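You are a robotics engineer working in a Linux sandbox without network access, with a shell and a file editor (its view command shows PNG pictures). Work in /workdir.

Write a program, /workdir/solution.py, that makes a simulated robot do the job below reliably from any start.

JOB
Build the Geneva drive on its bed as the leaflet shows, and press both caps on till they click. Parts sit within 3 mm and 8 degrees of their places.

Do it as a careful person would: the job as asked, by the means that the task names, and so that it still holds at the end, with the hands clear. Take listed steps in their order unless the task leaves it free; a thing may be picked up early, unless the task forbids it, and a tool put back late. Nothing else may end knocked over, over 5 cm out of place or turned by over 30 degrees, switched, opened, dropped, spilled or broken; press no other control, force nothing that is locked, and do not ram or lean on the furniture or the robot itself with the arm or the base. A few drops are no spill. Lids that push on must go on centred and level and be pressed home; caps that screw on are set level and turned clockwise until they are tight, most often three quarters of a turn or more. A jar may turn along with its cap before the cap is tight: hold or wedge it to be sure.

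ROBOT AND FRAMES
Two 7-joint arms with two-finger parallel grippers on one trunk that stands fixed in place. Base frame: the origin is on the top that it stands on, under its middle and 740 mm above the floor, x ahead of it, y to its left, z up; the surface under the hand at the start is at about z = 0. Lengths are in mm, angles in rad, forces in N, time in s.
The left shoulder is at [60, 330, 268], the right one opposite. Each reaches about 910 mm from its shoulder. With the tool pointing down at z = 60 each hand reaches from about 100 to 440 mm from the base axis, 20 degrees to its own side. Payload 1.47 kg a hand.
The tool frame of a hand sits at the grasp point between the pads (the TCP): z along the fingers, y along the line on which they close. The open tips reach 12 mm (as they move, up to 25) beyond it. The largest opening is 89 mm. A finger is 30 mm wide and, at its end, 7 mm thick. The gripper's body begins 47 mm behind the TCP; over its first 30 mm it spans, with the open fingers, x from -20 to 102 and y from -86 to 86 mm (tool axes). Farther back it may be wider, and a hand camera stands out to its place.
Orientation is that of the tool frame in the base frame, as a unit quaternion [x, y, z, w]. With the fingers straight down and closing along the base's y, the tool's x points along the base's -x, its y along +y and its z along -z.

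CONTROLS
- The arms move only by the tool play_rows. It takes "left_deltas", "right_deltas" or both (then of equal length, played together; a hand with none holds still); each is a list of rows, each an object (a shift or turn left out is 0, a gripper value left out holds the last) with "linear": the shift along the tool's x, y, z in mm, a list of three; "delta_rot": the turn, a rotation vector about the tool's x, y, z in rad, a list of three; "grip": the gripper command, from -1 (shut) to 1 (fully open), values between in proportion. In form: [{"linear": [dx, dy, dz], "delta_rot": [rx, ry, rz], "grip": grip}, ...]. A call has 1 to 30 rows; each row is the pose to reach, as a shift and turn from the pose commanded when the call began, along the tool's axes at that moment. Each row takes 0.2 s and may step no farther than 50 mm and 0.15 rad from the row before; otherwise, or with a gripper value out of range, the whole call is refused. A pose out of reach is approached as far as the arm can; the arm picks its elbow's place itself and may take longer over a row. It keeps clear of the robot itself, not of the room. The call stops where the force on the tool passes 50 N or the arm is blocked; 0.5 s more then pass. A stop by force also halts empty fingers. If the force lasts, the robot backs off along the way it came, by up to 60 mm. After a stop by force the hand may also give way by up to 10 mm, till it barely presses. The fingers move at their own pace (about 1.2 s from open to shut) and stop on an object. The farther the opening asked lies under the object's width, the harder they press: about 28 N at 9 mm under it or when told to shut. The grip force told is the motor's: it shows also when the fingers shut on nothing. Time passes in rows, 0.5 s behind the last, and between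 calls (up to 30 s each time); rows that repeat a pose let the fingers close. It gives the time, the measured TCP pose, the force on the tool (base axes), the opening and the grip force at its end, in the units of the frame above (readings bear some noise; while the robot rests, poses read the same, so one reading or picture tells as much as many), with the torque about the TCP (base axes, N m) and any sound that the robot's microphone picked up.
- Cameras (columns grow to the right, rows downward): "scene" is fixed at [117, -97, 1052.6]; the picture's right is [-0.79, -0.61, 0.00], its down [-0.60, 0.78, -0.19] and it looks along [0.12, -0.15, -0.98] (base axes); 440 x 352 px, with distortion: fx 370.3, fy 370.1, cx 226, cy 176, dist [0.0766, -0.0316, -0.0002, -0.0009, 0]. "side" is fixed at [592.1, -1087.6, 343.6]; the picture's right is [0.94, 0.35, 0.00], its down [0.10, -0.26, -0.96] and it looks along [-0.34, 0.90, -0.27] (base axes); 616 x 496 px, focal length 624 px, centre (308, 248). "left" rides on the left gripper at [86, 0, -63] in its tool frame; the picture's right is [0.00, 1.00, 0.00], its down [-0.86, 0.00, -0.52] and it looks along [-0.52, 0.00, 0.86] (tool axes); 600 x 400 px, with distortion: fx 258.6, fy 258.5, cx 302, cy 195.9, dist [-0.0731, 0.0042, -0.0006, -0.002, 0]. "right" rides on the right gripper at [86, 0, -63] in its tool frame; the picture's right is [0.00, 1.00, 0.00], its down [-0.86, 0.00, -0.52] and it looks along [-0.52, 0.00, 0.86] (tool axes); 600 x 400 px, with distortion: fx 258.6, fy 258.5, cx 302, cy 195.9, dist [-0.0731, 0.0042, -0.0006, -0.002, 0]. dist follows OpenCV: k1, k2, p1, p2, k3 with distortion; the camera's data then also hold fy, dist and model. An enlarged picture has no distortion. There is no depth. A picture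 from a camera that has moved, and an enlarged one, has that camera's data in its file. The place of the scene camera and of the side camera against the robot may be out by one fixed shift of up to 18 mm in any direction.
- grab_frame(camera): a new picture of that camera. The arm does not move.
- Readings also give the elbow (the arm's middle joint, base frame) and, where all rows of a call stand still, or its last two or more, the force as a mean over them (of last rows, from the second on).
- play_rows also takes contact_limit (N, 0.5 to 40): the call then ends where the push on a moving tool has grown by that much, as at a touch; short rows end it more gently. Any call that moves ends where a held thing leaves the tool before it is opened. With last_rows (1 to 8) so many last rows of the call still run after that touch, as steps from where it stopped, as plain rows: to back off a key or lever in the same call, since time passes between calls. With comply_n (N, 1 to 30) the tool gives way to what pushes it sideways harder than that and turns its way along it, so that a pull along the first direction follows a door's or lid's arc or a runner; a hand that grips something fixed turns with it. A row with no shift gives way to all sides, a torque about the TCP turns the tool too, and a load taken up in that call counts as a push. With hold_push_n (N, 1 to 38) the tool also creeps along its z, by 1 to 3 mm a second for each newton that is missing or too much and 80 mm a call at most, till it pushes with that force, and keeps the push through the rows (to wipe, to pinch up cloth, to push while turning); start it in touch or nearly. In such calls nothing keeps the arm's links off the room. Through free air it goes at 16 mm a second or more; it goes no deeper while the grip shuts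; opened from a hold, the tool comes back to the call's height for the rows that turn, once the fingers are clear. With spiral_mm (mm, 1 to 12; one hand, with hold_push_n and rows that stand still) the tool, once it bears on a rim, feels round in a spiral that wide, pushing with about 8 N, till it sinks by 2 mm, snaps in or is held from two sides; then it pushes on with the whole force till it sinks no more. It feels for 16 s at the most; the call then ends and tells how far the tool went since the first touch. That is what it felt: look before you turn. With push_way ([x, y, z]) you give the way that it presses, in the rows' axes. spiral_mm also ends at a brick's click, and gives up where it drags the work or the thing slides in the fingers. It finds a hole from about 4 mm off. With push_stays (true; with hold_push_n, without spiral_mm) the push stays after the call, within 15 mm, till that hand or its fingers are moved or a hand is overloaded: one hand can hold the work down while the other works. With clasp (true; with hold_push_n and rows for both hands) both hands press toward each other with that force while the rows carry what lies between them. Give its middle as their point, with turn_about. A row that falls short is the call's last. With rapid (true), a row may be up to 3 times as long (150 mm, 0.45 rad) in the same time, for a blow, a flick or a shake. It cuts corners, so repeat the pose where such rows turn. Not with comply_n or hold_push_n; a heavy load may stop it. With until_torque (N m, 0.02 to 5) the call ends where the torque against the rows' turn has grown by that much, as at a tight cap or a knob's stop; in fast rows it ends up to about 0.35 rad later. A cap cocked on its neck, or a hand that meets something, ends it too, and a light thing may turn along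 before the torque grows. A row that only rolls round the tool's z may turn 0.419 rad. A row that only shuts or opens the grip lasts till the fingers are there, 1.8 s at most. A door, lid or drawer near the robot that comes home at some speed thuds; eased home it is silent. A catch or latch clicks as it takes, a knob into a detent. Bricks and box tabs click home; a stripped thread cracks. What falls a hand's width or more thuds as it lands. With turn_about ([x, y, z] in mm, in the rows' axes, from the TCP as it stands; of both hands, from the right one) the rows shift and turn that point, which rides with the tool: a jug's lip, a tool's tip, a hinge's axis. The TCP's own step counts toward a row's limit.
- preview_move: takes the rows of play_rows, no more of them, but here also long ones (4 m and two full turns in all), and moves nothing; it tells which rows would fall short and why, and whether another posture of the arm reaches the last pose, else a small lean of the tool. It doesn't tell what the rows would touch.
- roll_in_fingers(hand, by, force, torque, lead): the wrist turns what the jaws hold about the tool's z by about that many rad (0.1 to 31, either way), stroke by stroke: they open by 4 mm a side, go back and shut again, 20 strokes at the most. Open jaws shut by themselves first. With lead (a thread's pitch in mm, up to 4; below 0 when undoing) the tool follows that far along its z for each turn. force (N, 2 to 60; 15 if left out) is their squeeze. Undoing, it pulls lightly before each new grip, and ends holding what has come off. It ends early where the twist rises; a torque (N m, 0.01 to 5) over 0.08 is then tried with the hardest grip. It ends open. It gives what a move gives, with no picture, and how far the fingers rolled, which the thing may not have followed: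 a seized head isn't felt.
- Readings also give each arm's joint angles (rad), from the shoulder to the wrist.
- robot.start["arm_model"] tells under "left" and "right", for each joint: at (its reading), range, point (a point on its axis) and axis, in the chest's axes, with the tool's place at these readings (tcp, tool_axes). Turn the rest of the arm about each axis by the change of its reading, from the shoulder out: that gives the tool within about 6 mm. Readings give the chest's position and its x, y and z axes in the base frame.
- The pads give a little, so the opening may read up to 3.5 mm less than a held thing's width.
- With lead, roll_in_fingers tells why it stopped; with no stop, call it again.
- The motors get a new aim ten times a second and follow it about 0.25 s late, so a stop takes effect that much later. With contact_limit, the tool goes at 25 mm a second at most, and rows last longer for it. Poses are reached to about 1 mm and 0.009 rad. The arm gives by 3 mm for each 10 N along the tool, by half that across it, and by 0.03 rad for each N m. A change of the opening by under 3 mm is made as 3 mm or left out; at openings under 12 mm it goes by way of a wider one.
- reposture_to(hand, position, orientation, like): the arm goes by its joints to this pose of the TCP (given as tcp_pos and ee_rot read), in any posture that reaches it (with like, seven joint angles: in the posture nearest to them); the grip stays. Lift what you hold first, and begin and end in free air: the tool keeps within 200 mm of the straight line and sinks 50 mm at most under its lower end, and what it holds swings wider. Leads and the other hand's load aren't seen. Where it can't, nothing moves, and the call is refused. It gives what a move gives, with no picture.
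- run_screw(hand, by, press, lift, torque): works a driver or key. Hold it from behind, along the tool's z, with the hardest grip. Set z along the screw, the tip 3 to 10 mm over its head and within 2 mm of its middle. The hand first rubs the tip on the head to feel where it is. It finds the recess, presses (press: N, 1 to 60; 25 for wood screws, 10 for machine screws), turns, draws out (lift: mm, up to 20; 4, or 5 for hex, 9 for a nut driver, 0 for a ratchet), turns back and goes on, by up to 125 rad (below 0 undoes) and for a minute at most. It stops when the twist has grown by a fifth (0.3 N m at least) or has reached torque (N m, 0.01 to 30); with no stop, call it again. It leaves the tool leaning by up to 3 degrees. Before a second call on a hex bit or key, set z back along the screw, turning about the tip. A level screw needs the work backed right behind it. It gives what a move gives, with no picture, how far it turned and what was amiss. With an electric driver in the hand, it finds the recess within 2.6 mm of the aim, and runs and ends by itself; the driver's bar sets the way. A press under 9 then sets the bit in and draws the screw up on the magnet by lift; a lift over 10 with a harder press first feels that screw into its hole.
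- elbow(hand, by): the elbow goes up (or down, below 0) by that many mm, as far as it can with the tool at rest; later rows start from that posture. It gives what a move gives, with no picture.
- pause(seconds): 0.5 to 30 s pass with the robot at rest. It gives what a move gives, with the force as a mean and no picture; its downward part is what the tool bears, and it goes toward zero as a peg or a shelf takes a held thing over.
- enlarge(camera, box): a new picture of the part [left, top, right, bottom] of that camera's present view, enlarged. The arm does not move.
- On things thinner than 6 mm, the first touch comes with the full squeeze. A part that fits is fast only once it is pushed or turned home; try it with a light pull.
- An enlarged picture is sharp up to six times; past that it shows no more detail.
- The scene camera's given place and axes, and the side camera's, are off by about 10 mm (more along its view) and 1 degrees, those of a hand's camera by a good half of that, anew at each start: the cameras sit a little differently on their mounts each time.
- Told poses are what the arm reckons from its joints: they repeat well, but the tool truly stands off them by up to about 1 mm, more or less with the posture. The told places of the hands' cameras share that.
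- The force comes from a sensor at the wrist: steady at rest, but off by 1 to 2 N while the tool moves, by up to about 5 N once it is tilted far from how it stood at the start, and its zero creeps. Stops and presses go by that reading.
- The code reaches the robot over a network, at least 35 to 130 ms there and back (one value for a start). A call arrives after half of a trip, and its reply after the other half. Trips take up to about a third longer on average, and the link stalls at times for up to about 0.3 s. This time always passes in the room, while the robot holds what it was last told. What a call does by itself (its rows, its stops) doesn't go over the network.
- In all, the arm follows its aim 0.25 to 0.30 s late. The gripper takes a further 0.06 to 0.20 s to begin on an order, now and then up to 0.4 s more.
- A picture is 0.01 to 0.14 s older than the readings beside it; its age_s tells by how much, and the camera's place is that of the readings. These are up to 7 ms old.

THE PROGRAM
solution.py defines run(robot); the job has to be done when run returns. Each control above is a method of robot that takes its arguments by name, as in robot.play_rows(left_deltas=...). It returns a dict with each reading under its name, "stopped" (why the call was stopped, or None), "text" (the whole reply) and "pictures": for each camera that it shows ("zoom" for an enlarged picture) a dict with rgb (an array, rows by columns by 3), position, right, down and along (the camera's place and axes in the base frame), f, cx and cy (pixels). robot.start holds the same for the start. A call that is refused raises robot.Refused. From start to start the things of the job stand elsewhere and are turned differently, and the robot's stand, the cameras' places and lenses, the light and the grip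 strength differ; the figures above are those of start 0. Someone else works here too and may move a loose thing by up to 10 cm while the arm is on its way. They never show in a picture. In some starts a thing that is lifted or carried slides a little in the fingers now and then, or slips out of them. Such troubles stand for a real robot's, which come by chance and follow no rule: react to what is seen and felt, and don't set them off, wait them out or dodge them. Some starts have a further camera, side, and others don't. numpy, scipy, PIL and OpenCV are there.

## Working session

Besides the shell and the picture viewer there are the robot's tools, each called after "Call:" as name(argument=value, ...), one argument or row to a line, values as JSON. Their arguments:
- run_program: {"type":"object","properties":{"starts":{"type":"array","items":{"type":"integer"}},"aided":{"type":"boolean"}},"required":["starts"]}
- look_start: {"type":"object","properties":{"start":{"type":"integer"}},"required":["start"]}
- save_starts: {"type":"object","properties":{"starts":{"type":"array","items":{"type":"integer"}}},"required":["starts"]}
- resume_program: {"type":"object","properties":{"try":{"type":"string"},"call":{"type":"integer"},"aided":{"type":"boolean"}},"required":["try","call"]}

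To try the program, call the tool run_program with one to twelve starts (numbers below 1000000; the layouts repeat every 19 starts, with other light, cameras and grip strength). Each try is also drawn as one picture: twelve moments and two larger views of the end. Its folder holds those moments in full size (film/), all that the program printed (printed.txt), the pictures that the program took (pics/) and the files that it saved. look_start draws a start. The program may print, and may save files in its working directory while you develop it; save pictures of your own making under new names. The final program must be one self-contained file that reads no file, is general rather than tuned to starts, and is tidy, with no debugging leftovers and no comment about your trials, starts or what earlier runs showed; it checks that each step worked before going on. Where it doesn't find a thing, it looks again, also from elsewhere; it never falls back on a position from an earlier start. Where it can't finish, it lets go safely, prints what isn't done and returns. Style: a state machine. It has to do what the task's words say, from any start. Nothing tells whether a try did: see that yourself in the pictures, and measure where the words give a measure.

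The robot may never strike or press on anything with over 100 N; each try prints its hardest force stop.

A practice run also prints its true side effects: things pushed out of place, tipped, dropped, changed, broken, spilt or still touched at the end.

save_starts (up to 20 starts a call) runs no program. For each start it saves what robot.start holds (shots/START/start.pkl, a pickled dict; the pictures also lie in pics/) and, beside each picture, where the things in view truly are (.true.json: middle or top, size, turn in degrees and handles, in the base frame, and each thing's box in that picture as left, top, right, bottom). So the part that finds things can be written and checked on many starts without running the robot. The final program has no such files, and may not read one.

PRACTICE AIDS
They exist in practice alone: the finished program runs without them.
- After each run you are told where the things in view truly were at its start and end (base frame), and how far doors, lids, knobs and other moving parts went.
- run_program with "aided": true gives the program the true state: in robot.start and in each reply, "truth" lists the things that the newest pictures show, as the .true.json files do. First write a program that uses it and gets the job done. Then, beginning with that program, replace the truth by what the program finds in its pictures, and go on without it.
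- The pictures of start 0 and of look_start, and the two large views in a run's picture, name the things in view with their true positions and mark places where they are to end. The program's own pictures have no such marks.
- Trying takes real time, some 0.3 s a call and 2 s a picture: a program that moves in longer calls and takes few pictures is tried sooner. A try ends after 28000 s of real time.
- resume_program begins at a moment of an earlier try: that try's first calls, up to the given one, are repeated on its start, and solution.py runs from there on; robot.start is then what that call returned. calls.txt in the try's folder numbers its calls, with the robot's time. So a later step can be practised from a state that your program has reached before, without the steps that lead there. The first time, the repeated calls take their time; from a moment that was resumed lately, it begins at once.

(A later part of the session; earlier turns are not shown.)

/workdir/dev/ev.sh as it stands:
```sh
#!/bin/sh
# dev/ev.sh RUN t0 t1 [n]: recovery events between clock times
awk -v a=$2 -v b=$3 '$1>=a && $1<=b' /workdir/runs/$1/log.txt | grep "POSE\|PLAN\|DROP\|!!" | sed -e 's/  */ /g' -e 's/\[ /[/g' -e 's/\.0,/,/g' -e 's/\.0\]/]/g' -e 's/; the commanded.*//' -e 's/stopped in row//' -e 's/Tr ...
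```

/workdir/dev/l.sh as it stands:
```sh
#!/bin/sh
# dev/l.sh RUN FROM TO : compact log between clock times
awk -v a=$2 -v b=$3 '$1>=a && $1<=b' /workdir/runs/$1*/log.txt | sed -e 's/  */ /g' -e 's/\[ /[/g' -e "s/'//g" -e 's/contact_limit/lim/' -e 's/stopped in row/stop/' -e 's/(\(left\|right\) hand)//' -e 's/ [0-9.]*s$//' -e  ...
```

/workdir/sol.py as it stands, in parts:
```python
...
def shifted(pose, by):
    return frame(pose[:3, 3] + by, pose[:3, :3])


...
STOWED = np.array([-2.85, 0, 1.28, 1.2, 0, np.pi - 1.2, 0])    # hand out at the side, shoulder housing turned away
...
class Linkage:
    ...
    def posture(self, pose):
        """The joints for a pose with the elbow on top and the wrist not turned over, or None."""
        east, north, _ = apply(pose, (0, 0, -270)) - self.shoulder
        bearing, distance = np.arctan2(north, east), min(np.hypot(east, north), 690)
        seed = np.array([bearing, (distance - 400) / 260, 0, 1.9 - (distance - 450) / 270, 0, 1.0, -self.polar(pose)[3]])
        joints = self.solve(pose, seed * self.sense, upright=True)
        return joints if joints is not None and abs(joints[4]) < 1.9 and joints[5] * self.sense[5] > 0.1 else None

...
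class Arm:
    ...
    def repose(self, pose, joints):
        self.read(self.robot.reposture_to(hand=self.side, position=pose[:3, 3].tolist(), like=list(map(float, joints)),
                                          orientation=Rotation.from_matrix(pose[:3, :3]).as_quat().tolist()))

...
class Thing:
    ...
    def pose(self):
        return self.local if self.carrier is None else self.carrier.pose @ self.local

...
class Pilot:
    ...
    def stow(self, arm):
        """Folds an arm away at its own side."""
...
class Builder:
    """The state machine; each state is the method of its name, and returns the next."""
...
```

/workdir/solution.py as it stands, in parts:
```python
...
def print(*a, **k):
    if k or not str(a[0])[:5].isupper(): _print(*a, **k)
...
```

Call:
run_program(
  starts=[100,101,102,103,104,105,106,107,108,109,110,111],
  aided=true,
)

```text
start 100: the program ran to its end; ended at 517 s after 429 calls; force stops 0; side effects: none; picture: runs/029_start100/film.png
truly, at the start (base frame, mm): drive bed middle [355.0, -192.0, 38.0], turned -38.0 degrees; short collar middle [132.0, -224.0, 4.0], turned 40.0 degrees; tall collar middle [491.0, -535.0, 9.0], turned -8.0 degrees; crank wheel middle [185.0, 142.0, 22.0], turned 68.0 degrees; pin roller middle [196.0, -121.0, 5.0], turned 161.0 degrees; star wheel middle [590.0, -249.0, 17.0], turned 139.0 degrees; crank handle middle [125.0, 17.0, 20.0], turned 62.0 degrees; index dial middle [413.0, -425.0, 5.0], turned 171.0 degrees; dial pointer middle [271.0, 53.0, 34.0], turned -59.0 degrees; post cap middle [216.0, -236.0, 8.0], turned 35.0 degrees; post cap middle [529.0, -363.0, 8.0], turned 3.0 degrees; leaflet middle [551.0, 66.0, 133.0], turned -43.0 degrees; pointer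 block middle [271.0, 55.0, 11.0], turned -59.0 degrees
truly, at the end (base frame, mm): drive bed middle [355.0, -192.0, 38.0], turned -38.0 degrees; short collar middle [314.0, -160.0, 19.0], turned 43.0 degrees; tall collar middle [369.0, -203.0, 24.0], turned 43.0 degrees; crank wheel middle [314.0, -160.0, 45.0], turned 141.0 degrees; pin roller middle [287.0, -138.0, 36.0], turned 61.0 degrees; star wheel middle [369.0, -203.0, 49.0], turned 142.0 degrees; crank handle middle [303.0, -152.0, 76.0], turned 141.0 degrees; index dial middle [370.0, -203.0, 61.0], turned -158.0 degrees; dial pointer middle [410.0, -234.0, 41.0], turned -38.0 degrees; post cap middle [314.0, -160.0, 74.0], turned -57.0 degrees; post cap middle [370.0, -203.0, 74.0], turned 25.0 degrees
The Geneva drive is built.

start 101: the program ran to its end; ended at 827 s after 614 calls; force stops 0; side effects: none; picture: runs/029_start101/film.png
truly, at the start (base frame, mm): drive bed middle [244.0, -219.0, 38.0], turned -134.0 degrees; short collar middle [407.0, -116.0, 4.0], turned 63.0 degrees; tall collar middle [369.0, -81.0, 9.0], turned 114.0 degrees; crank wheel middle [176.0, 81.0, 22.0], turned -144.0 degrees; pin roller middle [253.0, -62.0, 5.0], turned 45.0 degrees; star wheel middle [508.0, -319.0, 17.0], turned 52.0 degrees; crank handle middle [102.0, -110.0, 20.0], turned 147.0 degrees; index dial middle [332.0, -428.0, 5.0], turned 52.0 degrees; dial pointer middle [318.0, -16.0, 34.0], turned -40.0 degrees; post cap middle [455.0, -527.0, 8.0], turned 133.0 degrees; post cap middle [458.0, -93.0, 8.0], turned 44.0 degrees; leaflet middle [592.0, 1.0, 133.0], turned -47.0 degrees; pointer block middle [317.0, -15.0, 11.0], turned -40.0 degrees
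truly, at the end (base frame, mm): drive bed middle [244.0, -219.0, 38.0], turned -134.0 degrees; short collar middle [280.0, -182.0, 19.0], turned 130.0 degrees; tall collar middle [231.0, -232.0, 24.0], turned 119.0 degrees; crank wheel middle [280.0, -182.0, 45.0], turned 47.0 degrees; pin roller middle [304.0, -156.0, 36.0], turned -8.0 degrees; star wheel middle [231.0, -232.0, 49.0], turned 106.0 degrees; crank handle middle [289.0, -172.0, 76.0], turned 47.0 degrees; index dial middle [231.0, -232.0, 61.0], turned 106.0 degrees; dial pointer middle [195.0, -269.0, 41.0], turned -134.0 degrees; post cap middle [231.0, -232.0, 74.0], turned -159.0 degrees; post cap middle [280.0, -182.0, 74.0], turned 94.0 degrees
The Geneva drive is built.

start 102: the program ran to its end; ended at 553 s after 420 calls; force stops 0; side effects: none; picture: runs/029_start102/film.png
truly, at the start (base frame, mm): drive bed middle [488.0, -67.0, 38.0], turned 91.0 degrees; short collar middle [620.0, 90.0, 4.0], turned -168.0 degrees; tall collar middle [704.0, 50.0, 9.0], turned -107.0 degrees; crank wheel middle [228.0, -1.0, 22.0], turned -63.0 degrees; pin roller middle [363.0, -144.0, 5.0], turned -53.0 degrees; star wheel middle [858.0, 10.0, 17.0], turned -21.0 degrees; crank handle middle [478.0, -307.0, 20.0], turned -41.0 degrees; index dial middle [699.0, -88.0, 5.0], turned -49.0 degrees; dial pointer middle [358.0, 82.0, 34.0], turned 1.0 degrees; post cap middle [822.0, -248.0, 8.0], turned -103.0 degrees; post cap middle [597.0, -88.0, 8.0], turned -56.0 degrees; leaflet middle [571.0, 258.0, 133.0], turned -2.0 degrees; pointer block middle [356.0, 82.0, 11.0], turned 1.0 degrees
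truly, at the end (base frame, mm): drive bed middle [488.0, -67.0, 38.0], turned 91.0 degrees; short collar middle [489.0, -119.0, 19.0], turned -167.0 degrees; tall collar middle [487.0, -49.0, 24.0], turned -53.0 degrees; crank wheel middle [489.0, -119.0, 45.0], turned -89.0 degrees; pin roller middle [490.0, -154.0, 36.0], turned 10.0 degrees; star wheel middle [487.0, -49.0, 49.0], turned 93.0 degrees; crank handle middle [489.0, -134.0, 76.0], turned -89.0 degrees; index dial middle [487.0, -49.0, 61.0], turned -27.0 degrees; dial pointer middle [486.0, 2.0, 41.0], turned 91.0 degrees; post cap middle [489.0, -119.0, 74.0], turned -26.0 degrees; post cap middle [487.0, -49.0, 74.0], turned -52.0 degrees
The Geneva drive is built.

start 103: the program ran to its end; ended at 867 s after 633 calls; force stops 0; side effects: none; picture: runs/029_start103/film.png
truly, at the start (base frame, mm): drive bed middle [500.0, 5.0, 38.0], turned 0.0 degrees; short collar middle [316.0, -248.0, 4.0], turned -34.0 degrees; tall collar middle [611.0, -129.0, 9.0], turned -39.0 degrees; crank wheel middle [220.0, 83.0, 22.0], turned -155.0 degrees; pin roller middle [290.0, -54.0, 5.0], turned -105.0 degrees; star wheel middle [797.0, -120.0, 17.0], turned -169.0 degrees; crank handle middle [458.0, -199.0, 20.0], turned -88.0 degrees; index dial middle [528.0, 147.0, 5.0], turned 85.0 degrees; dial pointer middle [379.0, 144.0, 33.0], turned 13.0 degrees; post cap middle [456.0, -117.0, 8.0], turned -11.0 degrees; post cap middle [685.0, 103.0, 8.0], turned -164.0 degrees; pointer block middle [378.0, 144.0, 11.0], turned 13.0 degrees; leaflet middle [596.0, 324.0, 133.0], turned 7.0 degrees
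truly, at the end (base frame, mm): drive bed middle [500.0, 5.0, 38.0], turned 0.0 degrees; short collar middle [448.0, 5.0, 19.0], turned -102.0 degrees; tall collar middle [518.0, 5.0, 24.0], turned -37.0 degrees; crank wheel middle [448.0, 5.0, 45.0], turned -180.0 degrees; pin roller middle [413.0, 5.0, 36.0], turned -147.0 degrees; star wheel middle [518.0, 5.0, 49.0], turned -180.0 degrees; crank handle middle [435.0, 6.0, 76.0], turned -180.0 degrees; index dial middle [518.0, 5.0, 61.0], turned 60.0 degrees; dial pointer middle [569.0, 5.0, 41.0], turned 0.0 degrees; post cap middle [448.0, 5.0, 74.0], turned -29.0 degrees; post cap middle [518.0, 5.0, 74.0], turned -176.0 degrees
The Geneva drive is built.

start 104: the program ran to its end; ended at 574 s after 452 calls; force stops 0; side effects: none; picture: runs/029_start104/film.png
truly, at the start (base frame, mm): drive bed middle [395.0, -155.0, 38.0], turned 38.0 degrees; short collar middle [260.0, -127.0, 4.0], turned 120.0 degrees; tall collar middle [597.0, -317.0, 9.0], turned 60.0 degrees; crank wheel middle [144.0, -83.0, 22.0], turned 101.0 degrees; pin roller middle [232.0, -226.0, 5.0], turned -89.0 degrees; star wheel middle [308.0, -394.0, 17.0], turned 65.0 degrees; crank handle middle [90.0, 115.0, 20.0], turned 73.0 degrees; index dial middle [513.0, -370.0, 5.0], turned 47.0 degrees; dial pointer middle [270.0, 20.0, 34.0], turned -33.0 degrees; post cap middle [433.0, -352.0, 8.0], turned -154.0 degrees; post cap middle [607.0, -483.0, 8.0], turned -145.0 degrees; leaflet middle [523.0, 46.0, 133.0], turned -46.0 degrees; pointer block middle [269.0, 21.0, 11.0], turned -33.0 degrees
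truly, at the end (base frame, mm): drive bed middle [395.0, -155.0, 38.0], turned 38.0 degrees; short collar middle [354.0, -187.0, 19.0], turned 96.0 degrees; tall collar middle [410.0, -144.0, 24.0], turned 80.0 degrees; crank wheel middle [354.0, -187.0, 45.0], turned -143.0 degrees; pin roller middle [326.0, -208.0, 36.0], turned -121.0 degrees; star wheel middle [410.0, -144.0, 49.0], turned 98.0 degrees; crank handle middle [343.0, -195.0, 76.0], turned -143.0 degrees; index dial middle [410.0, -144.0, 61.0], turned 98.0 degrees; dial pointer middle [450.0, -112.0, 41.0], turned 38.0 degrees; post cap middle [354.0, -187.0, 74.0], turned -132.0 degrees; post cap middle [409.0, -144.0, 74.0], turned -102.0 degrees
The Geneva drive is built.

start 105: the program ran to its end; ended at 537 s after 422 calls; force stops 0; side effects: none; picture: runs/029_start105/film.png
truly, at the start (base frame, mm): drive bed middle [435.0, 172.0, 38.0], turned 70.0 degrees; short collar middle [600.0, 7.0, 4.0], turned -119.0 degrees; tall collar middle [275.0, 165.0, 9.0], turned -76.0 degrees; crank wheel middle [670.0, 187.0, 22.0], turned 83.0 degrees; pin roller middle [740.0, 43.0, 5.0], turned -39.0 degrees; star wheel middle [226.0, 17.0, 17.0], turned 175.0 degrees; crank handle middle [518.0, -35.0, 20.0], turned -93.0 degrees; index dial middle [408.0, -60.0, 5.0], turned 109.0 degrees; dial pointer middle [638.0, -63.0, 34.0], turned -167.0 degrees; post cap middle [223.0, 113.0, 8.0], turned -10.0 degrees; post cap middle [435.0, 2.0, 8.0], turned -62.0 degrees; leaflet middle [564.0, -280.0, 133.0], turned -179.0 degrees; pointer block middle [640.0, -62.0, 11.0], turned -167.0 degrees
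truly, at the end (base frame, mm): drive bed middle [435.0, 172.0, 38.0], turned 70.0 degrees; short collar middle [418.0, 123.0, 19.0], turned -131.0 degrees; tall collar middle [442.0, 188.0, 24.0], turned -96.0 degrees; crank wheel middle [418.0, 123.0, 45.0], turned -110.0 degrees; pin roller middle [406.0, 90.0, 36.0], turned -127.0 degrees; star wheel middle [441.0, 188.0, 49.0], turned -170.0 degrees; crank handle middle [413.0, 110.0, 76.0], turned -110.0 degrees; index dial middle [441.0, 188.0, 61.0], turned 130.0 degrees; dial pointer middle [459.0, 237.0, 41.0], turned 70.0 degrees; post cap middle [418.0, 123.0, 74.0], turned -46.0 degrees; post cap middle [441.0, 189.0, 74.0], turned -38.0 degrees
The Geneva drive is built.

start 106: the program ran to its end; ended at 570 s after 417 calls; force stops 0; side effects: none; picture: runs/029_start106/film.png
truly, at the start (base frame, mm): drive bed middle [583.0, 37.0, 38.0], turned 90.0 degrees; short collar middle [423.0, -135.0, 4.0], turned 56.0 degrees; tall collar middle [726.0, 30.0, 9.0], turned 136.0 degrees; crank wheel middle [271.0, 122.0, 22.0], turned 167.0 degrees; pin roller middle [169.0, -94.0, 5.0], turned 60.0 degrees; star wheel middle [848.0, -32.0, 17.0], turned -142.0 degrees; crank handle middle [370.0, -32.0, 20.0], turned 142.0 degrees; index dial middle [491.0, -125.0, 5.0], turned 153.0 degrees; dial pointer middle [410.0, 107.0, 34.0], turned 29.0 degrees; post cap middle [736.0, -154.0, 8.0], turned -3.0 degrees; post cap middle [474.0, -16.0, 8.0], turned -66.0 degrees; pointer block middle [409.0, 106.0, 11.0], turned 29.0 degrees; leaflet middle [612.0, 282.0, 133.0], turned -5.0 degrees
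truly, at the end (base frame, mm): drive bed middle [583.0, 37.0, 38.0], turned 90.0 degrees; short collar middle [584.0, -15.0, 19.0], turned 70.0 degrees; tall collar middle [583.0, 55.0, 24.0], turned 111.0 degrees; crank wheel middle [583.0, -16.0, 45.0], turned -91.0 degrees; pin roller middle [583.0, -51.0, 36.0], turned 41.0 degrees; star wheel middle [583.0, 55.0, 49.0], turned -90.0 degrees; crank handle middle [583.0, -29.0, 76.0], turned -91.0 degrees; index dial middle [583.0, 54.0, 61.0], turned 150.0 degrees; dial pointer middle [583.0, 106.0, 41.0], turned 90.0 degrees; post cap middle [583.0, -15.0, 74.0], turned 61.0 degrees; post cap middle [583.0, 55.0, 74.0], turned -70.0 degrees
The Geneva drive is built.

start 107: the program ran to its end; ended at 520 s after 413 calls; force stops 0; side effects: none; picture: runs/029_start107/film.png
truly, at the start (base frame, mm): drive bed middle [348.0, -275.0, 38.0], turned -39.0 degrees; short collar middle [177.0, -125.0, 4.0], turned 12.0 degrees; tall collar middle [438.0, -172.0, 9.0], turned -60.0 degrees; crank wheel middle [166.0, 35.0, 22.0], turned 25.0 degrees; pin roller middle [86.0, -215.0, 5.0], turned -117.0 degrees; star wheel middle [585.0, -396.0, 17.0], turned 166.0 degrees; crank handle middle [405.0, -72.0, 20.0], turned 123.0 degrees; index dial middle [381.0, -541.0, 5.0], turned 132.0 degrees; dial pointer middle [292.0, -28.0, 33.0], turned -65.0 degrees; post cap middle [251.0, -379.0, 8.0], turned -178.0 degrees; post cap middle [235.0, -431.0, 8.0], turned 42.0 degrees; leaflet middle [552.0, -7.0, 133.0], turned -46.0 degrees; pointer block middle [291.0, -26.0, 11.0], turned -65.0 degrees; leaflet middle [779.0, 213.0, 133.0], turned 135.0 degrees
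truly, at the end (base frame, mm): drive bed middle [348.0, -275.0, 38.0], turned -39.0 degrees; short collar middle [307.0, -242.0, 19.0], turned -41.0 degrees; tall collar middle [362.0, -285.0, 24.0], turned -69.0 degrees; crank wheel middle [307.0, -242.0, 45.0], turned 140.0 degrees; pin roller middle [280.0, -219.0, 36.0], turned 153.0 degrees; star wheel middle [361.0, -286.0, 49.0], turned -159.0 degrees; crank handle middle [296.0, -232.0, 76.0], turned 140.0 degrees; index dial middle [361.0, -286.0, 61.0], turned -159.0 degrees; dial pointer middle [402.0, -318.0, 41.0], turned -39.0 degrees; post cap middle [307.0, -242.0, 74.0], turned 156.0 degrees; post cap middle [362.0, -286.0, 74.0], turned 81.0 degrees
The Geneva drive is built.

start 108: the program ran to its end; ended at 571 s after 448 calls; force stops 0; side effects: none; picture: runs/029_start108/film.png
truly, at the start (base frame, mm): drive bed middle [316.0, -228.0, 38.0], turned -44.0 degrees; short collar middle [353.0, -77.0, 4.0], turned 91.0 degrees; tall collar middle [408.0, -411.0, 9.0], turned -27.0 degrees; crank wheel middle [202.0, -347.0, 22.0], turned 51.0 degrees; pin roller middle [245.0, -73.0, 5.0], turned 177.0 degrees; star wheel middle [484.0, -329.0, 17.0], turned -33.0 degrees; crank handle middle [139.0, -98.0, 20.0], turned 143.0 degrees; index dial middle [521.0, -199.0, 5.0], turned 125.0 degrees; dial pointer middle [156.0, 10.0, 34.0], turned -36.0 degrees; post cap middle [443.0, -131.0, 8.0], turned 95.0 degrees; post cap middle [459.0, -448.0, 8.0], turned -37.0 degrees; leaflet middle [517.0, 13.0, 133.0], turned -44.0 degrees; pointer block middle [154.0, 11.0, 11.0], turned -36.0 degrees
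truly, at the end (base frame, mm): drive bed middle [316.0, -228.0, 38.0], turned -44.0 degrees; short collar middle [279.0, -192.0, 19.0], turned 90.0 degrees; tall collar middle [329.0, -240.0, 24.0], turned -26.0 degrees; crank wheel middle [279.0, -192.0, 45.0], turned 136.0 degrees; star wheel middle [329.0, -241.0, 49.0], turned 15.0 degrees; crank handle middle [269.0, -181.0, 76.0], turned 136.0 degrees; index dial middle [329.0, -241.0, 61.0], turned -105.0 degrees; dial pointer middle [366.0, -277.0, 41.0], turned -44.0 degrees; post cap middle [279.0, -192.0, 74.0], turned 87.0 degrees; post cap middle [329.0, -241.0, 74.0], turned -7.0 degrees
The Geneva drive is built.

start 109: the program ran to its end; ended at 761 s after 520 calls; force stops 0; side effects: none; picture: runs/029_start109/film.png
truly, at the start (base frame, mm): drive bed middle [330.0, -370.0, 38.0], turned 120.0 degrees; short collar middle [266.0, 134.0, 4.0], turned -169.0 degrees; tall collar middle [561.0, -151.0, 9.0], turned 132.0 degrees; crank wheel middle [-40.0, -214.0, 22.0], turned -51.0 degrees; pin roller middle [326.0, -20.0, 5.0], turned 95.0 degrees; star wheel middle [505.0, -270.0, 17.0], turned -52.0 degrees; crank handle middle [111.0, -17.0, 20.0], turned 168.0 degrees; index dial middle [409.0, -45.0, 5.0], turned 119.0 degrees; dial pointer middle [212.0, 60.0, 33.0], turned -65.0 degrees; post cap middle [261.0, -166.0, 8.0], turned -128.0 degrees; post cap middle [478.0, -449.0, 8.0], turned 127.0 degrees; leaflet middle [518.0, 98.0, 133.0], turned -48.0 degrees; pointer block middle [212.0, 61.0, 11.0], turned -65.0 degrees
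truly, at the end (base frame, mm): drive bed middle [330.0, -370.0, 38.0], turned 120.0 degrees; short collar middle [266.0, 134.0, 4.0], turned -169.0 degrees; tall collar middle [561.0, -151.0, 9.0], turned 132.0 degrees; crank wheel middle [-40.0, -214.0, 22.0], turned -51.0 degrees; pin roller middle [326.0, -20.0, 5.0], turned 95.0 degrees; star wheel middle [505.0, -270.0, 17.0], turned -52.0 degrees; crank handle middle [111.0, -17.0, 20.0], turned 168.0 degrees; index dial middle [409.0, -45.0, 5.0], turned 119.0 degrees; dial pointer middle [212.0, 60.0, 33.0], turned -65.0 degrees; post cap middle [261.0, -166.0, 8.0], turned -128.0 degrees; post cap middle [478.0, -449.0, 8.0], turned 127.0 degrees
Not fitted: short collar, tall collar, crank wheel, roller, star wheel, handle, dial, pointer, cap, cap

start 110: the program ran to its end; ended at 560 s after 425 calls; force stops 0; side effects: none; picture: runs/029_start110/film.png
truly, at the start (base frame, mm): drive bed middle [418.0, -176.0, 38.0], turned 141.0 degrees; short collar middle [213.0, -67.0, 4.0], turned 154.0 degrees; tall collar middle [653.0, 98.0, 9.0], turned 89.0 degrees; crank wheel middle [63.0, 146.0, 22.0], turned -60.0 degrees; pin roller middle [250.0, -23.0, 5.0], turned -119.0 degrees; star wheel middle [630.0, -97.0, 17.0], turned -106.0 degrees; crank handle middle [32.0, -90.0, 20.0], turned 22.0 degrees; index dial middle [338.0, 75.0, 5.0], turned 89.0 degrees; dial pointer middle [192.0, 145.0, 34.0], turned -19.0 degrees; post cap middle [760.0, 50.0, 8.0], turned -96.0 degrees; post cap middle [764.0, -147.0, 8.0], turned 61.0 degrees; leaflet middle [374.0, 351.0, 133.0], turned 1.0 degrees; pointer block middle [191.0, 146.0, 11.0], turned -19.0 degrees
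truly, at the end (base frame, mm): drive bed middle [418.0, -176.0, 38.0], turned 141.0 degrees; short collar middle [459.0, -209.0, 19.0], turned 121.0 degrees; tall collar middle [405.0, -165.0, 24.0], turned 15.0 degrees; crank wheel middle [459.0, -208.0, 45.0], turned -38.0 degrees; pin roller middle [486.0, -230.0, 36.0], turned 141.0 degrees; star wheel middle [404.0, -165.0, 49.0], turned -98.0 degrees; crank handle middle [470.0, -218.0, 76.0], turned -38.0 degrees; index dial middle [404.0, -165.0, 61.0], turned 82.0 degrees; dial pointer middle [364.0, -132.0, 41.0], turned 141.0 degrees; post cap middle [404.0, -165.0, 74.0], turned -150.0 degrees; post cap middle [459.0, -209.0, 74.0], turned 7.0 degrees
The Geneva drive is built.

start 111: the program ran to its end; ended at 479 s after 393 calls; force stops 0; side effects: none; picture: runs/029_start111/film.png
truly, at the start (base frame, mm): drive bed middle [498.0, -33.0, 38.0], turned 9.0 degrees; short collar middle [460.0, -201.0, 4.0], turned -126.0 degrees; tall collar middle [486.0, 177.0, 9.0], turned 162.0 degrees; crank wheel middle [177.0, -31.0, 22.0], turned 80.0 degrees; pin roller middle [198.0, 72.0, 5.0], turned -31.0 degrees; star wheel middle [742.0, -30.0, 17.0], turned -99.0 degrees; crank handle middle [366.0, -238.0, 20.0], turned 164.0 degrees; index dial middle [555.0, 118.0, 5.0], turned -87.0 degrees; dial pointer middle [393.0, 152.0, 34.0], turned -7.0 degrees; post cap middle [726.0, -146.0, 8.0], turned 72.0 degrees; post cap middle [614.0, -156.0, 8.0], turned -103.0 degrees; pointer block middle [392.0, 152.0, 11.0], turned -7.0 degrees; leaflet middle [531.0, 342.0, 133.0], turned 3.0 degrees
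truly, at the end (base frame, mm): drive bed middle [498.0, -33.0, 38.0], turned 9.0 degrees; short collar middle [446.0, -41.0, 19.0], turned -98.0 degrees; tall collar middle [515.0, -30.0, 24.0], turned 161.0 degrees; crank wheel middle [446.0, -42.0, 45.0], turned -169.0 degrees; pin roller middle [412.0, -48.0, 36.0], turned -103.0 degrees; star wheel middle [515.0, -30.0, 49.0], turned -51.0 degrees; crank handle middle [432.0, -44.0, 76.0], turned -169.0 degrees; index dial middle [516.0, -30.0, 61.0], turned -110.0 degrees; dial pointer middle [566.0, -22.0, 41.0], turned 9.0 degrees; post cap middle [446.0, -42.0, 74.0], turned 82.0 degrees; post cap middle [515.0, -30.0, 74.0], turned -84.0 degrees
The Geneva drive is built.
```

```bash
cd /workdir; dev/l.sh 029_start109 0 130 260 | grep -v " play\| elbo\| repo" | head -40; for s in 100 101 102 103 104 105 106 107 108 110 111; do echo == $s; dev/ev.sh 029_start$s 0 3000 20; done; grep "roller" runs/029_start108/log.txt | tail -3 | cut -c1-200
```

```text
 0.0 #0 SURVEY 
 41.7 #25 stock1 bed [-10.9 -15.2 1.5] 0.3
 41.7 #25 CHOOSE 
 41.7 #25 CALIBRATE 
 70.7 #35 !! Trouble the arm fell short
 70.7 #35 RECOVER 
 70.7 #35 SURVEY 
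 70.7 #44 stock2 
 70.7 #44 CHOOSE 
 70.7 #44 CALIBRATE 
 95.9 #53 !! Trouble the arm fell short
 95.9 #53 RECOVER 
 95.9 #53 SURVEY 
 95.9 #62 stock3 
 95.9 #62 CHOOSE 
 95.9 #62 CALIBRATE 
 125.1 #73 !! Trouble the arm fell short
 125.1 #73 RECOVER 
 125.1 #73 SURVEY 
 125.1 #82 stock4 
 125.1 #82 CHOOSE 
 125.1 #82 CALIBRATE 
== 100
== 101
 96 #77 PLAN None
 186 #149 POSE37 tall collar 0.75 at [372 -155 8.5] tilt 0 true [([372, -156, 9], 0)]
 490 #390 !!  1 (right hand): the held thing left the tool
 513 #411 POSE113 cap 0.77 at [304. -106 10. ] tilt 91 true [([455, -527, 8], 0), ([304, -106, 10], 90)]
 513 #411 PLAN  20 end tilt 63 part 45
 569 #441 PLAN  4 end tilt 32 part 59
 620 #480 POSE125 cap 0.79 at [191 71 10.1] tilt 92 true [([455, -527, 8], 0), ([192, 72, 10], 90)]
 620 #480 PLAN  5 end tilt 63 part 29
 712 #534 POSE132 cap 0.84 at [155 72 7.5] tilt 0 true [([455, -527, 8], 0), ([155, 72, 8], 0)]
== 102
 166 #122 POSE29 tall collar 0.77 at [747 -23 8.5] tilt 0 true [([747, -23, 9], 0)]
== 103
 115 #85 !!  5 (left hand): the held thing left the tool
 136 #106 POSE22 short collar 0.74 at [370 -190 4. ] tilt 0 true [([371, -190, 4], 0)]
 161 #117 !!  7 (left hand): the held thing left the tool
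 184 #139 POSE28 short collar 0.73 at [379 -185 12.9] tilt 90 true [([380, -185, 13], 90)]
 184 #139 PLAN  11 end tilt 63 part 19
 254 #184 POSE35 short collar 0.75 at [312 -192 4. ] tilt 0 true [([314, -192, 10], 160)]
 279 #195 !!  6 (left hand): the held thing left the tool
 301 #217 POSE41 short collar 0.75 at [312 -191 4. ] tilt 0 true [([312, -192, 4], 180)]
 381 #275 POSE55 tall collar 0.71 at [691 -142 8.5] tilt 0 true [([611, -129, 9], 0)]
 457 #318 !!  6 (right hand): the held thing left the tool
 482 #340 POSE66 tall collar 0.82 at [698 -151 8.5] tilt 0 true [([611, -129, 9], 0)]
== 104
 250 #193 !! it stops 5 mm short
 267 #210 !! it stops 4 mm short
== 105
 249 #192 POSE49 roller 0.74 at [744. 101. 5.] tilt 0 true [([744, 101, 5], 0)]
== 106
== 107
 115 #94 POSE19 short collar 0.80 at [150 -61 4. ] tilt 0 true [([151, -61, 4], 0)]
== 108
 136 #107 !!  6 (right hand): the held thing left the tool
 158 #128 POSE30 tall collar 0.77 at [408 -409. 8.5] tilt 0 true [([409, -409, 9], 0)]
 184 #141 !!  1 (right hand): the held thing left the tool
 205 #161 POSE36 tall collar 0.75 at [420 -346 8.5] tilt 0 true [([424, -354, 15], 124)]
== 110
== 111
 323.4 #247 CHECK roller 
 325.4 #251   fit65 roller 0.71 moved [-0.2 -0.2  0.5] [ 0.4  0.5 -1.7] err [0.4 0.1 0.7] 0.0 tilt 0 0.1s
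 325.4 #251 CHOOSE roller 
```

```bash
cd /workdir; dev/l.sh 029_start109 0 71 200 | sed 's/{\(right\|left\) hand out.*//' | head -44; grep -c "fell short" runs/029_start109/log.txt; grep '!!' runs/029_start109/log.txt | cut -c14- | sort | uniq -c | sort -rn | head -3
```

```text
 0.0 #0 SURVEY 
 2.6 #1 play r 10 [21.9 -106.7 -216.5] p [527.2 -436.1 432.7] F [0.2 -0.1 -0.1] o 88.8 q [1.8 -0.6 -1.4 1.3 -0.6 1.9] 
 4.0 #2 elbo r 0 {by: 200} p [527.3 -436.1 433.1] F [0.3 0.2 0. ] o 88.8 q [1.9 -0.2 -1.9 1.4 -0.2 1.7] 
 6.7 #3 play r 10 [-28.1 -208.4 -25.2] p [419.2 -617.2 458.2] F [-0.6 -0.1 0.3] o 88.8 q [1.5 -0.1 -2.1 1.3 -0.1 1.8] 
 9.3 #4 play r 10 [-170.9 -104.3 -28.1] p [250.7 -726. 485.7] F [0.1 -0.1 0. ] o 88.8 q [1.2 -0. -2.2 1.3 -0. 1.9] 
 12.6 #5 repo r 0 p [250.2 -725.7 485.4] F [0.2 0. -0.1] o 88.8 q [1.6 -0. -2.7 1.3 -0. 1.9] 
 15.3 #6 play r 10 [-179.9 65.8 -24.9] p [60.8 -750.7 510.9] F [0.1 0.1 -0.2] o 88.8 q [1.3 -0. -2.8 1.2 0. 1.9] 
 19.2 #7 repo r 0 p [60.6 -751. 511.5] F [-0.1 -0.3 0.1] o 88.8 q [1.3 -0. -2.8 1.2 0. 1.9] 
 24.5 #8 repo r 0 p [60.2 -750.1 510.2] F [-0.3 0.2 0. ] o 88.8 q [1.3 0. -2.8 1.2 0. 1.9] 
 27.2 #9 play l 10 [-128.4 232.5 -109.8] p [517.3 193.1 440.8] F [0.2 0. -0.1] o 88.8 
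 29.6 #10 play l 9 [-240. 155.6 -24.5] p [494.7 478.3 464.8] F [-0.1 -0.2 0.2] o 88.8 
 31.0 #11 repo l 0 p [494.8 478.2 465.3] F [0.2 -0.1 0. ] o 88.8 
 33.5 #12 play l 9 [-275.3 -1. -21.2] p [314. 686.5 486.2] F [0. 0.4 0.3] o 88.8 
 34.6 #13 repo l 0 p [314.2 686.5 486.4] F [0.1 0.2 0.3] o 88.8 
 37.1 #14 play l 9 [-215.2 -148.8 -25.1] p [59.1 748.7 509.8] F [0. 0.3 -0.2] o 88.8 q [-0.8 -0. -0.8 1.2 0. 1.9] 
 38.7 #15 repo l 0 p [59.9 748.3 509.9] F [0.3 0. 0.2] o 88.8 q [-0.8 -0. -0.7 1.2 -0. 1.9] 
 41.7 #16 repo l 0 p [59.8 749.8 510.5] F [0.7 -0.2 0.1] o 88.8 q [-0.8 0. -0.8 1.2 0. 1.9] 
 41.7 #25 stock1 bed [-10.9 -15.2 1.5] 0.3
 41.7 #25 CHOOSE 
 41.7 #25 CALIBRATE 
 48.0 #26 repo r 0 p [60.2 -750.1 510.2] F [-0.4 0.1 0.1] o 88.8 q [1.3 0. -2.8 1.2 0. 1.9] 
 50.6 #28 play r 9 [-148.3 -301.7 0.2] p [361.8 -600.4 510.4] F [-0.2 0.3 0. ] o 88.8 q [1.5 0.1 -2.3 1.3 0.1 1.9] 
 53.0 #29 play r 9 [-61.3 -198.4 173.7] p [448.2 -412.2 336.2] F [-0.7 0.2 0.1] o 88.8 q [1.8 0.5 -2.2 2. 0.4 1.5] 
 54.6 #30 elbo r 0 {by: 200} p [448.4 -412.6 336.6] F [-0.4 0.2 0. ] o 88.8 q [2.6 0.3 -2.8 2. 0.1 1.4] 
 58.0 #32 play r 9 [-45.1 202.3 -174.7] p [362.6 -601. 510.2] F [-0.4 -0.1 0. ] o 88.8 q [1.9 0.1 -2.7 1.3 0. 1.9] 
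 61.3 #33 play r 9 [-125.6 312.7 -0.4] p [59.8 -750.4 509. ] F [-0.3 0.4 0.1] o 88.8 q [1.3 0. -2.9 1.2 0. 1.9] 
 65.3 #34 repo r 0 p [59.8 -750.3 509.1] F [-0.1 0.3 0.1] o 88.8 q [1.3 0. -2.9 1.2 0. 1.9] 
 70.7 #35 repo r 0 p [61. -749.8 510.8] F [-0.4 0.2 0.2] o 88.8 q [1.3 0. -2.9 1.2 0. 1.9] 
 70.7 #35 !! Trouble the arm fell short
 70.7 #35 RECOVER 
 70.7 #35 SURVEY 
 70.7 #44 stock2 
 70.7 #44 CHOOSE 
 70.7 #44 CALIBRATE 
25
     21 ! Trouble the arm fell short
      4  Trouble the arm fell short
```

```bash
cd /workdir; head -c 1500 runs/029_start109/calls.txt; echo; for s in 100 101 102 103 104 105 106 107 108 110 111; do echo -n "$s: "; awk '$1<75' runs/029_start$s/log.txt | grep " repo" | sed -e 's/  */ /g' -e 's/\[ /[/g' | awk '{q="ok"; for(i=1;i<=NF;i++) if($i=="q") q=$(i+1)" "$(i+2)" "$(i+3); printf "%s %s %s | ", $1,$4,q}'; echo; done
```

```text
1 2.6 s play_rows
2 4.0 s elbow
3 6.7 s play_rows
4 9.3 s play_rows
5 12.6 s reposture_to
6 15.3 s play_rows
7 19.2 s reposture_to
8 24.5 s reposture_to
9 27.2 s play_rows
10 29.6 s play_rows
11 31.0 s reposture_to
12 33.5 s play_rows
13 34.6 s reposture_to
14 37.1 s play_rows
15 38.7 s reposture_to
16 41.7 s reposture_to
17 41.8 s enlarge
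18 41.9 s enlarge
19 42.1 s enlarge
20 42.2 s enlarge
21 42.3 s enlarge
22 42.4 s enlarge
23 42.5 s enlarge
24 42.7 s enlarge
25 42.8 s enlarge
26 48.0 s reposture_to
27 48.1 s preview_move
28 50.6 s play_rows
29 53.0 s play_rows
30 54.6 s elbow
31 54.7 s preview_move
32 58.0 s play_rows
33 61.3 s play_rows
34 65.3 s reposture_to
35 70.7 s reposture_to
36 70.8 s enlarge
37 70.9 s enlarge
38 71.0 s enlarge
39 71.2 s enlarge
40 71.3 s enlarge
41 71.4 s enlarge
42 71.5 s enlarge
43 71.7 s enlarge
44 71.8 s enlarge
45 76.1 s reposture_to
46 76.2 s preview_move
47 79.5 s play_rows
48 81.8 s play_rows
49 82.0 s preview_move
50 84.5 s play_rows
51 87.5 s play_rows
52 91.1 s reposture_to
53 95.9 s reposture_to
54 96.0 s enlarge
55 96.1 s enlarge
56 96.3 s enlarge
57 96.4 s enlarge
58 96.6 s enlarge
59 96.7 s enlarge
60 96.9 s enlarge
61 97.0 s enlarge
62 97.1 s enlarge
63 101.0 s reposture_to
64 101.1 s preview_move
65 104.5 s play_rows
66 105.6 s elbow
67 108.2 s play_rows
68 109.7 s elbow
69 109.8 s preview_move
70 113.2 s play_rows
71 116.0 s play_rows
72 119.9 s reposture_to
73 125.1 s reposture_to
74 125.2 s enlarge
75 125.3 s enlarge
76 125.4
100: 5.3 r ok | 7.7 r ok | 14.1 l ok | 17.6 l ok | 23.0 l [-0.9 0. -0.7 | 25.8 l [-0.9 0. -0.7 | 29.4 r ok | 35.6 r ok | 47.9 r ok | 59.2 r ok | 63.7 r ok | 67.8 r ok | 70.4 r ok | 
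101: 10.3 r ok | 15.0 r ok | 21.4 l ok | 25.0 l ok | 29.2 l [-0.9 -0. -0.7 | 32.0 l [-0.9 0. -0.7 | 35.3 r ok | 42.5 r ok | 
102: 5.7 r ok | 12.3 r ok | 15.9 r ok | 18.5 r ok | 25.0 l ok | 29.1 l [-0.4 -0. -0.6 | 33.4 l [-0.7 0. -0.9 | 36.5 l [-0.7 0. -0.9 | 40.3 r ok | 48.8 r ok | 69.5 r ok | 
103: 4.2 r ok | 10.3 r ok | 13.8 r ok | 16.2 r ok | 20.4 l ok | 26.5 l ok | 30.1 l ok | 32.7 l ok | 36.3 l ok | 43.2 l ok | 51.6 l ok | 63.6 l ok | 70.7 l ok | 74.5 l ok | 
104: 6.1 r ok | 8.8 r ok | 15.3 l ok | 19.0 l ok | 23.0 l [-0.9 0. -0.6 | 25.9 l [-0.9 0. -0.7 | 30.0 r ok | 38.5 r ok | 66.6 r ok | 71.1 r [-1. 0. -0.6 | 74.1 r [-1. 0. -0.6 | 
105: 6.5 r ok | 10.6 r [-0.4 -0. -0.6 | 14.8 r [-0.7 0. -0.9 | 17.9 r [-0.7 0. -0.9 | 31.4 l [-0.3 -0. -1.2 | 35.7 l [-0.3 -0. -1.2 | 40.0 l [-0.3 0. -1.2 | 45.2 l ok | 48.9 l ok | 63.5 l ok | 74.2 l ok | 
106: 4.2 r ok | 10.7 r ok | 14.6 r ok | 17.2 r ok | 30.1 l [-0.3 0. -1.3 | 33.7 l [-0.3 -0. -1.3 | 38.5 l [-0.3 -0. -1.3 | 46.2 l ok | 53.3 l ok | 68.4 l ok | 
107: 5.5 r ok | 8.0 r ok | 17.5 l ok | 21.5 l [-1. -0. -0.6 | 24.3 l [-1. 0. -0.6 | 27.7 r ok | 35.2 r ok | 58.6 r ok | 62.8 r ok | 65.4 r ok | 72.8 r ok | 
108: 5.8 r ok | 8.4 r ok | 14.9 l ok | 18.9 l ok | 22.5 l ok | 25.1 l ok | 28.8 r ok | 36.7 r ok | 60.6 r ok | 64.7 r ok | 67.3 r ok | 
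110: 4.3 r ok | 10.4 r ok | 14.1 r ok | 16.7 r ok | 20.9 l ok | 27.1 l ok | 30.7 l ok | 33.2 l ok | 36.7 r ok | 45.4 r ok | 72.6 r ok | 
111: 4.1 r ok | 10.2 r ok | 13.7 r ok | 16.3 r ok | 20.4 l ok | 26.5 l ok | 30.0 l ok | 32.6 l ok | 36.2 r ok | 44.6 r ok | 49.1 r ok | 73.3 r ok | 
```

```bash
cd /workdir; for d in 021_start2 022_start14 024_start38 027_start43 028_start48; do echo -n "$d: "; grep " repo" runs/$d/log.txt | head -9 | sed -e 's/  */ /g' -e 's/\[ /[/g' | awk '{q="ok"; for(i=1;i<=NF;i++) if($i=="q") q=$(i+1)" "$(i+2)" "$(i+3); printf "%s %s %s | ", $1,$4,q}'; echo; done; ls dev; cat dev/x_head.py | head -40; cat runs/026_start43/printed.txt | cut -c1-200 | head -20;  cat runs/027_start43/printed.txt | cut -c1-200 | head -30
```

```text
021_start2: 6.3 r ok | 18.5 l ok | 22.6 r ok | 55.8 r ok | 65.7 r ok | 487.3 r ok | 
022_start14: 11.1 r ok | 23.3 l ok | 27.1 r ok | 59.3 r ok | 68.8 r ok | 710.3 r ok | 714.5 r ok | 1075.6 r ok | 
024_start38: 8.5 r ok | 20.8 l ok | 24.1 r ok | 55.3 r ok | 63.0 r ok | 679.6 r ok | 684.4 r ok | 732.0 r ok | 735.4 r ok | 
027_start43: 
028_start48: 3.9 r ok | 10.1 r ok | 13.8 r ok | 16.4 r ok | 29.0 l [-0.5 0. -1.1 | 32.3 l [-0.5 0. -1.1 | 37.0 l [-0.5 0. -1.1 | 42.7 l ok | 60.5 l ok | 
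bedt.py
bias.py
cal.py
capt.py
crop.py
det.py
det2.py
det3.py
det4.py
dims.py
e.sh
ed.py
ev.sh
fits.py
fp.py
g1.py
g2.py
g3.py
g4.py
g5.py
gen.py
inh.py
inh2.py
kin0.py
l.sh
lay.py
ld.py
lf.py
lv.py
m.py
p_self.py
p_survey.py
partt.py
pl.py
pl2.py
pl3.py
pp.py
q.py
q2.py
q3.py
refit.py
reg.py
s.py
self.pkl
self1.py
self2.py
sv.py
t2.py
tab.py
tint.py
upt.py
util.py
wrap.py
x_head.py
yawt.py
import numpy as np, time
from scipy.spatial.transform import Rotation
np.set_printoptions(precision=2, suppress=True, linewidth=250)
LOG = open("log.txt", "w")
def show(tag, r, h, full=False):
    g = lambda k: np.array(r.get(h + k, []))
    extra = {a: b for a, b in r.items() if a not in ("clock", "text", "pictures", "stopped", "truth", "chest position", "chest axes") and not a.startswith(("left_", "right_")) and "allow a turn" not in a}
    print(f"{r['clock']:.1f}", tag, "p", g("_tcp_pos"), "q", np.degrees((Rotation.from_quat(g("_ee_rot"))*Rotation.from_quat([1,0,0,0])).as_euler("zyx")), "F", g("_mean force") if h + "_mean force" in r else g("_ft_force"), "T", g("_ft_torque") * 100, "o", g("_opening"), r.get("stopped") or "", extra or "", file=LOG, flush=True)
    if full: print(r["text"], file=LOG, flush=True)
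def rows(robot, h, L, tag="", full=False, **k):
    R = [dict(linear=list(map(float, l[:3])), delta_rot=list(map(float, l[3:6])) or [0, 0, 0]) for l in L]
    r = robot.play_rows(**{h + "_deltas": R}, **k); show(f"{tag} {L[-1]} {k}", r, h, full); return r
start [ 1.42 -0.58 -0.49  2.85 -0.28  0.9  -0.87] [65.9, -454.9, 538.1] [ 203. -112.  116.] [ 0.96 -0.52 -0.    2.86  0.05  0.87 -1.14]
every row is in reach
0 [ 1.73 -0.44 -0.8   2.76 -0.02  0.68 -1.31] [112.0, -415.9, 547.9] [199. -36. 114.] [ 0.98 -0.31 -0.    2.74  0.46  0.74 -1.66]
3 [ 2.42 -0.32 -1.41  2.56  0.47  0.68 -1.87] [156.8, -346.0, 549.0] [175.  42. 113.] [ 1.   -0.04  0.    2.51  0.84  0.87 -2.14]
6 [ 3.03 -0.66 -1.92  2.29  0.41  0.76 -1.99] [258.2, -302.0, 488.1] [133. 117. 113.] [ 1.04  0.27  0.    2.23  1.03  1.14 -2.41]
9 [ 3.06 -1.49 -1.75  2.06 -0.46  0.9  -1.44] [356.0, -301.8, 283.1] [ 96. 166. 112.] [ 1.09  0.49  0.    1.99  1.1   1.34 -2.48]
elbow [ 3.06 -1.49 -1.75  2.06 -0.45  0.9  -1.45] [356.2, -302.0, 283.8] [ 96. 166. 112.] [ 1.09  0.49  0.    1.99  1.1   1.34 -2.48]
['right hand out of reach, approached as far as the arm can: row 1']
elbow [ 3.06 -1.49 -1.75  2.06 -0.45  0.9  -1.45] [356.2, -302.0, 283.8] [ 96. 166. 112.] [ 1.09  0.49  0.    1.99  1.1   1.34 -2.48]
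['right hand out of reach, approached as far as the arm can: row 1']
elbow 351.6 [ 1.28 -0.55 -0.35  2.85 -0.18  0.88] [ 0.96 -0.52]
tilt 353.0 [ 1.69 -0.31 -0.71  2.7   0.33  0.67] [ 0.99 -0.23]
tilt 354.5 [ 1.9   0.27 -0.92  2.31  1.13  1.2 ] [1.02 0.16]
tilt 356.0 [ 1.68  0.61 -0.69  1.97  1.33  1.62] [1.09 0.49]
elbow 357.3 [ 1.29  0.5  -0.23  1.99  1.17  1.42] [1.09 0.49]
back 361.0 [ 1.25 -0.04 -0.05  2.37 -0.01  0.82] [ 1.2  -0.04]
elbow 361.9 [ 1.25 -0.04 -0.05  2.37 -0.01  0.82] [ 1.2  -0.05]
repo 362.8 [ 1.25 -0.04 -0.05  2.37 -0.01  0.82] [ 1.2  -0.05]
[0.1 0.  0. ]
swing 365.1 [ 0.78 -0.05 -0.42  2.36 -0.03  0.82] [ 0.35 -0.04]
swing 368.1 [ 0.29 -0.06 -0.78  2.36 -0.06  0.83] [-0.49 -0.04]
swing 369.1 [ 0.23 -0.06 -0.83  2.36 -0.06  0.83] [-0.6  -0.04]
elbow 370.1 [ 0.23 -0.06 -0.83  2.36 -0.06  0.82] [-0.6  -0.04]
repo 372.7 [-0.55 -0.04 -0.05  2.36  0.    0.82] [-0.6  -0.04]
[ 0.3 -0.3 -0.4]
in 376.6 [ 0.5  -0.74  0.53  2.85  0.42  0.99] [ 1.   -0.65]
elbow 377.8 [ 0.78 -0.67  0.24  2.87  0.19  0.93] [ 1.   -0.65]
out 380.2 [ 0.4  -0.16  0.09  2.48  0.02  0.81] [ 0.49 -0.16]
out 382.5 [ 0.12  0.24 -0.15  2.01  0.05  0.9 ] [-0.02  0.23]
out 385.5 [-0.3   0.66 -0.32  1.4   0.21  1.11] [-0.53  0.64]
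out 386.5 [-0.39  0.73 -0.33  1.28  0.24  1.17] [-0.6   0.71]
elbow 387.5 [-0.39  0.73 -0.33  1.27  0.24  1.17] [-0.6   0.71]
yaw 395.1 [ 0.04  0.23  0.49  2.06 -0.14  0.89] [0.5 0.2]
elbow 396.1 [ 0.04  0.23  0.49  2.06 -0.14  0.89] [0.5 0.2]
yaw2 398.8 [ 0.1   0.05  0.4   2.26 -0.03  0.84] [0.5  0.04]
yaw2 401.4 [ 0.09 -0.13  0.41  2.45  0.07  0.82] [ 0.5  -0.12]
yaw2 404.1 [-0.02 -0.34  0.52  2.62  0.23  0.84] [ 0.5 -0.3]
yaw2 406.3 [-0.14 -0.58  0.65  2.74  0.43  0.92] [ 0.5  -0.47]
elbow 407.7 [ 0.34 -0.48  0.16  2.76  0.1   0.85] [ 0.5  -0.47]grep: runs/027_start43/log.txt: No such file or directory
```

```bash
cd /workdir; cat sol.py > solution.py; cat >> solution.py <<'E'


def run(robot):
    np.set_printoptions(precision=2, suppress=True, linewidth=250)
    B = Builder(robot); arm = B.arms[0]
    print("start", arm.joints, B.arms[1].joints)
    B.pilot.stow(arm); print("stowed", arm.joints)
    usual = arm.linkage.posture(arm.rest)
    for d, like in (((0,0,0), usual), ((0,0,-3), usual), ((0,0,-20), usual), ((0,0,0), STOWED), ((0,0,0), usual), ((0,3,0), usual), ((0,0,0), STOWED), ((0,20,0), usual), ((0,0,0), STOWED), ((60,0,0), usual), ((0,0,0), STOWED)):
        arm.repose(shifted(arm.rest, d), like); print(d, like[[0,2]], arm.reply["clock"], arm.joints, arm.pose[:3,3])
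    print(arm.reply["text"][:600])
E
```

```text
(no output)
```

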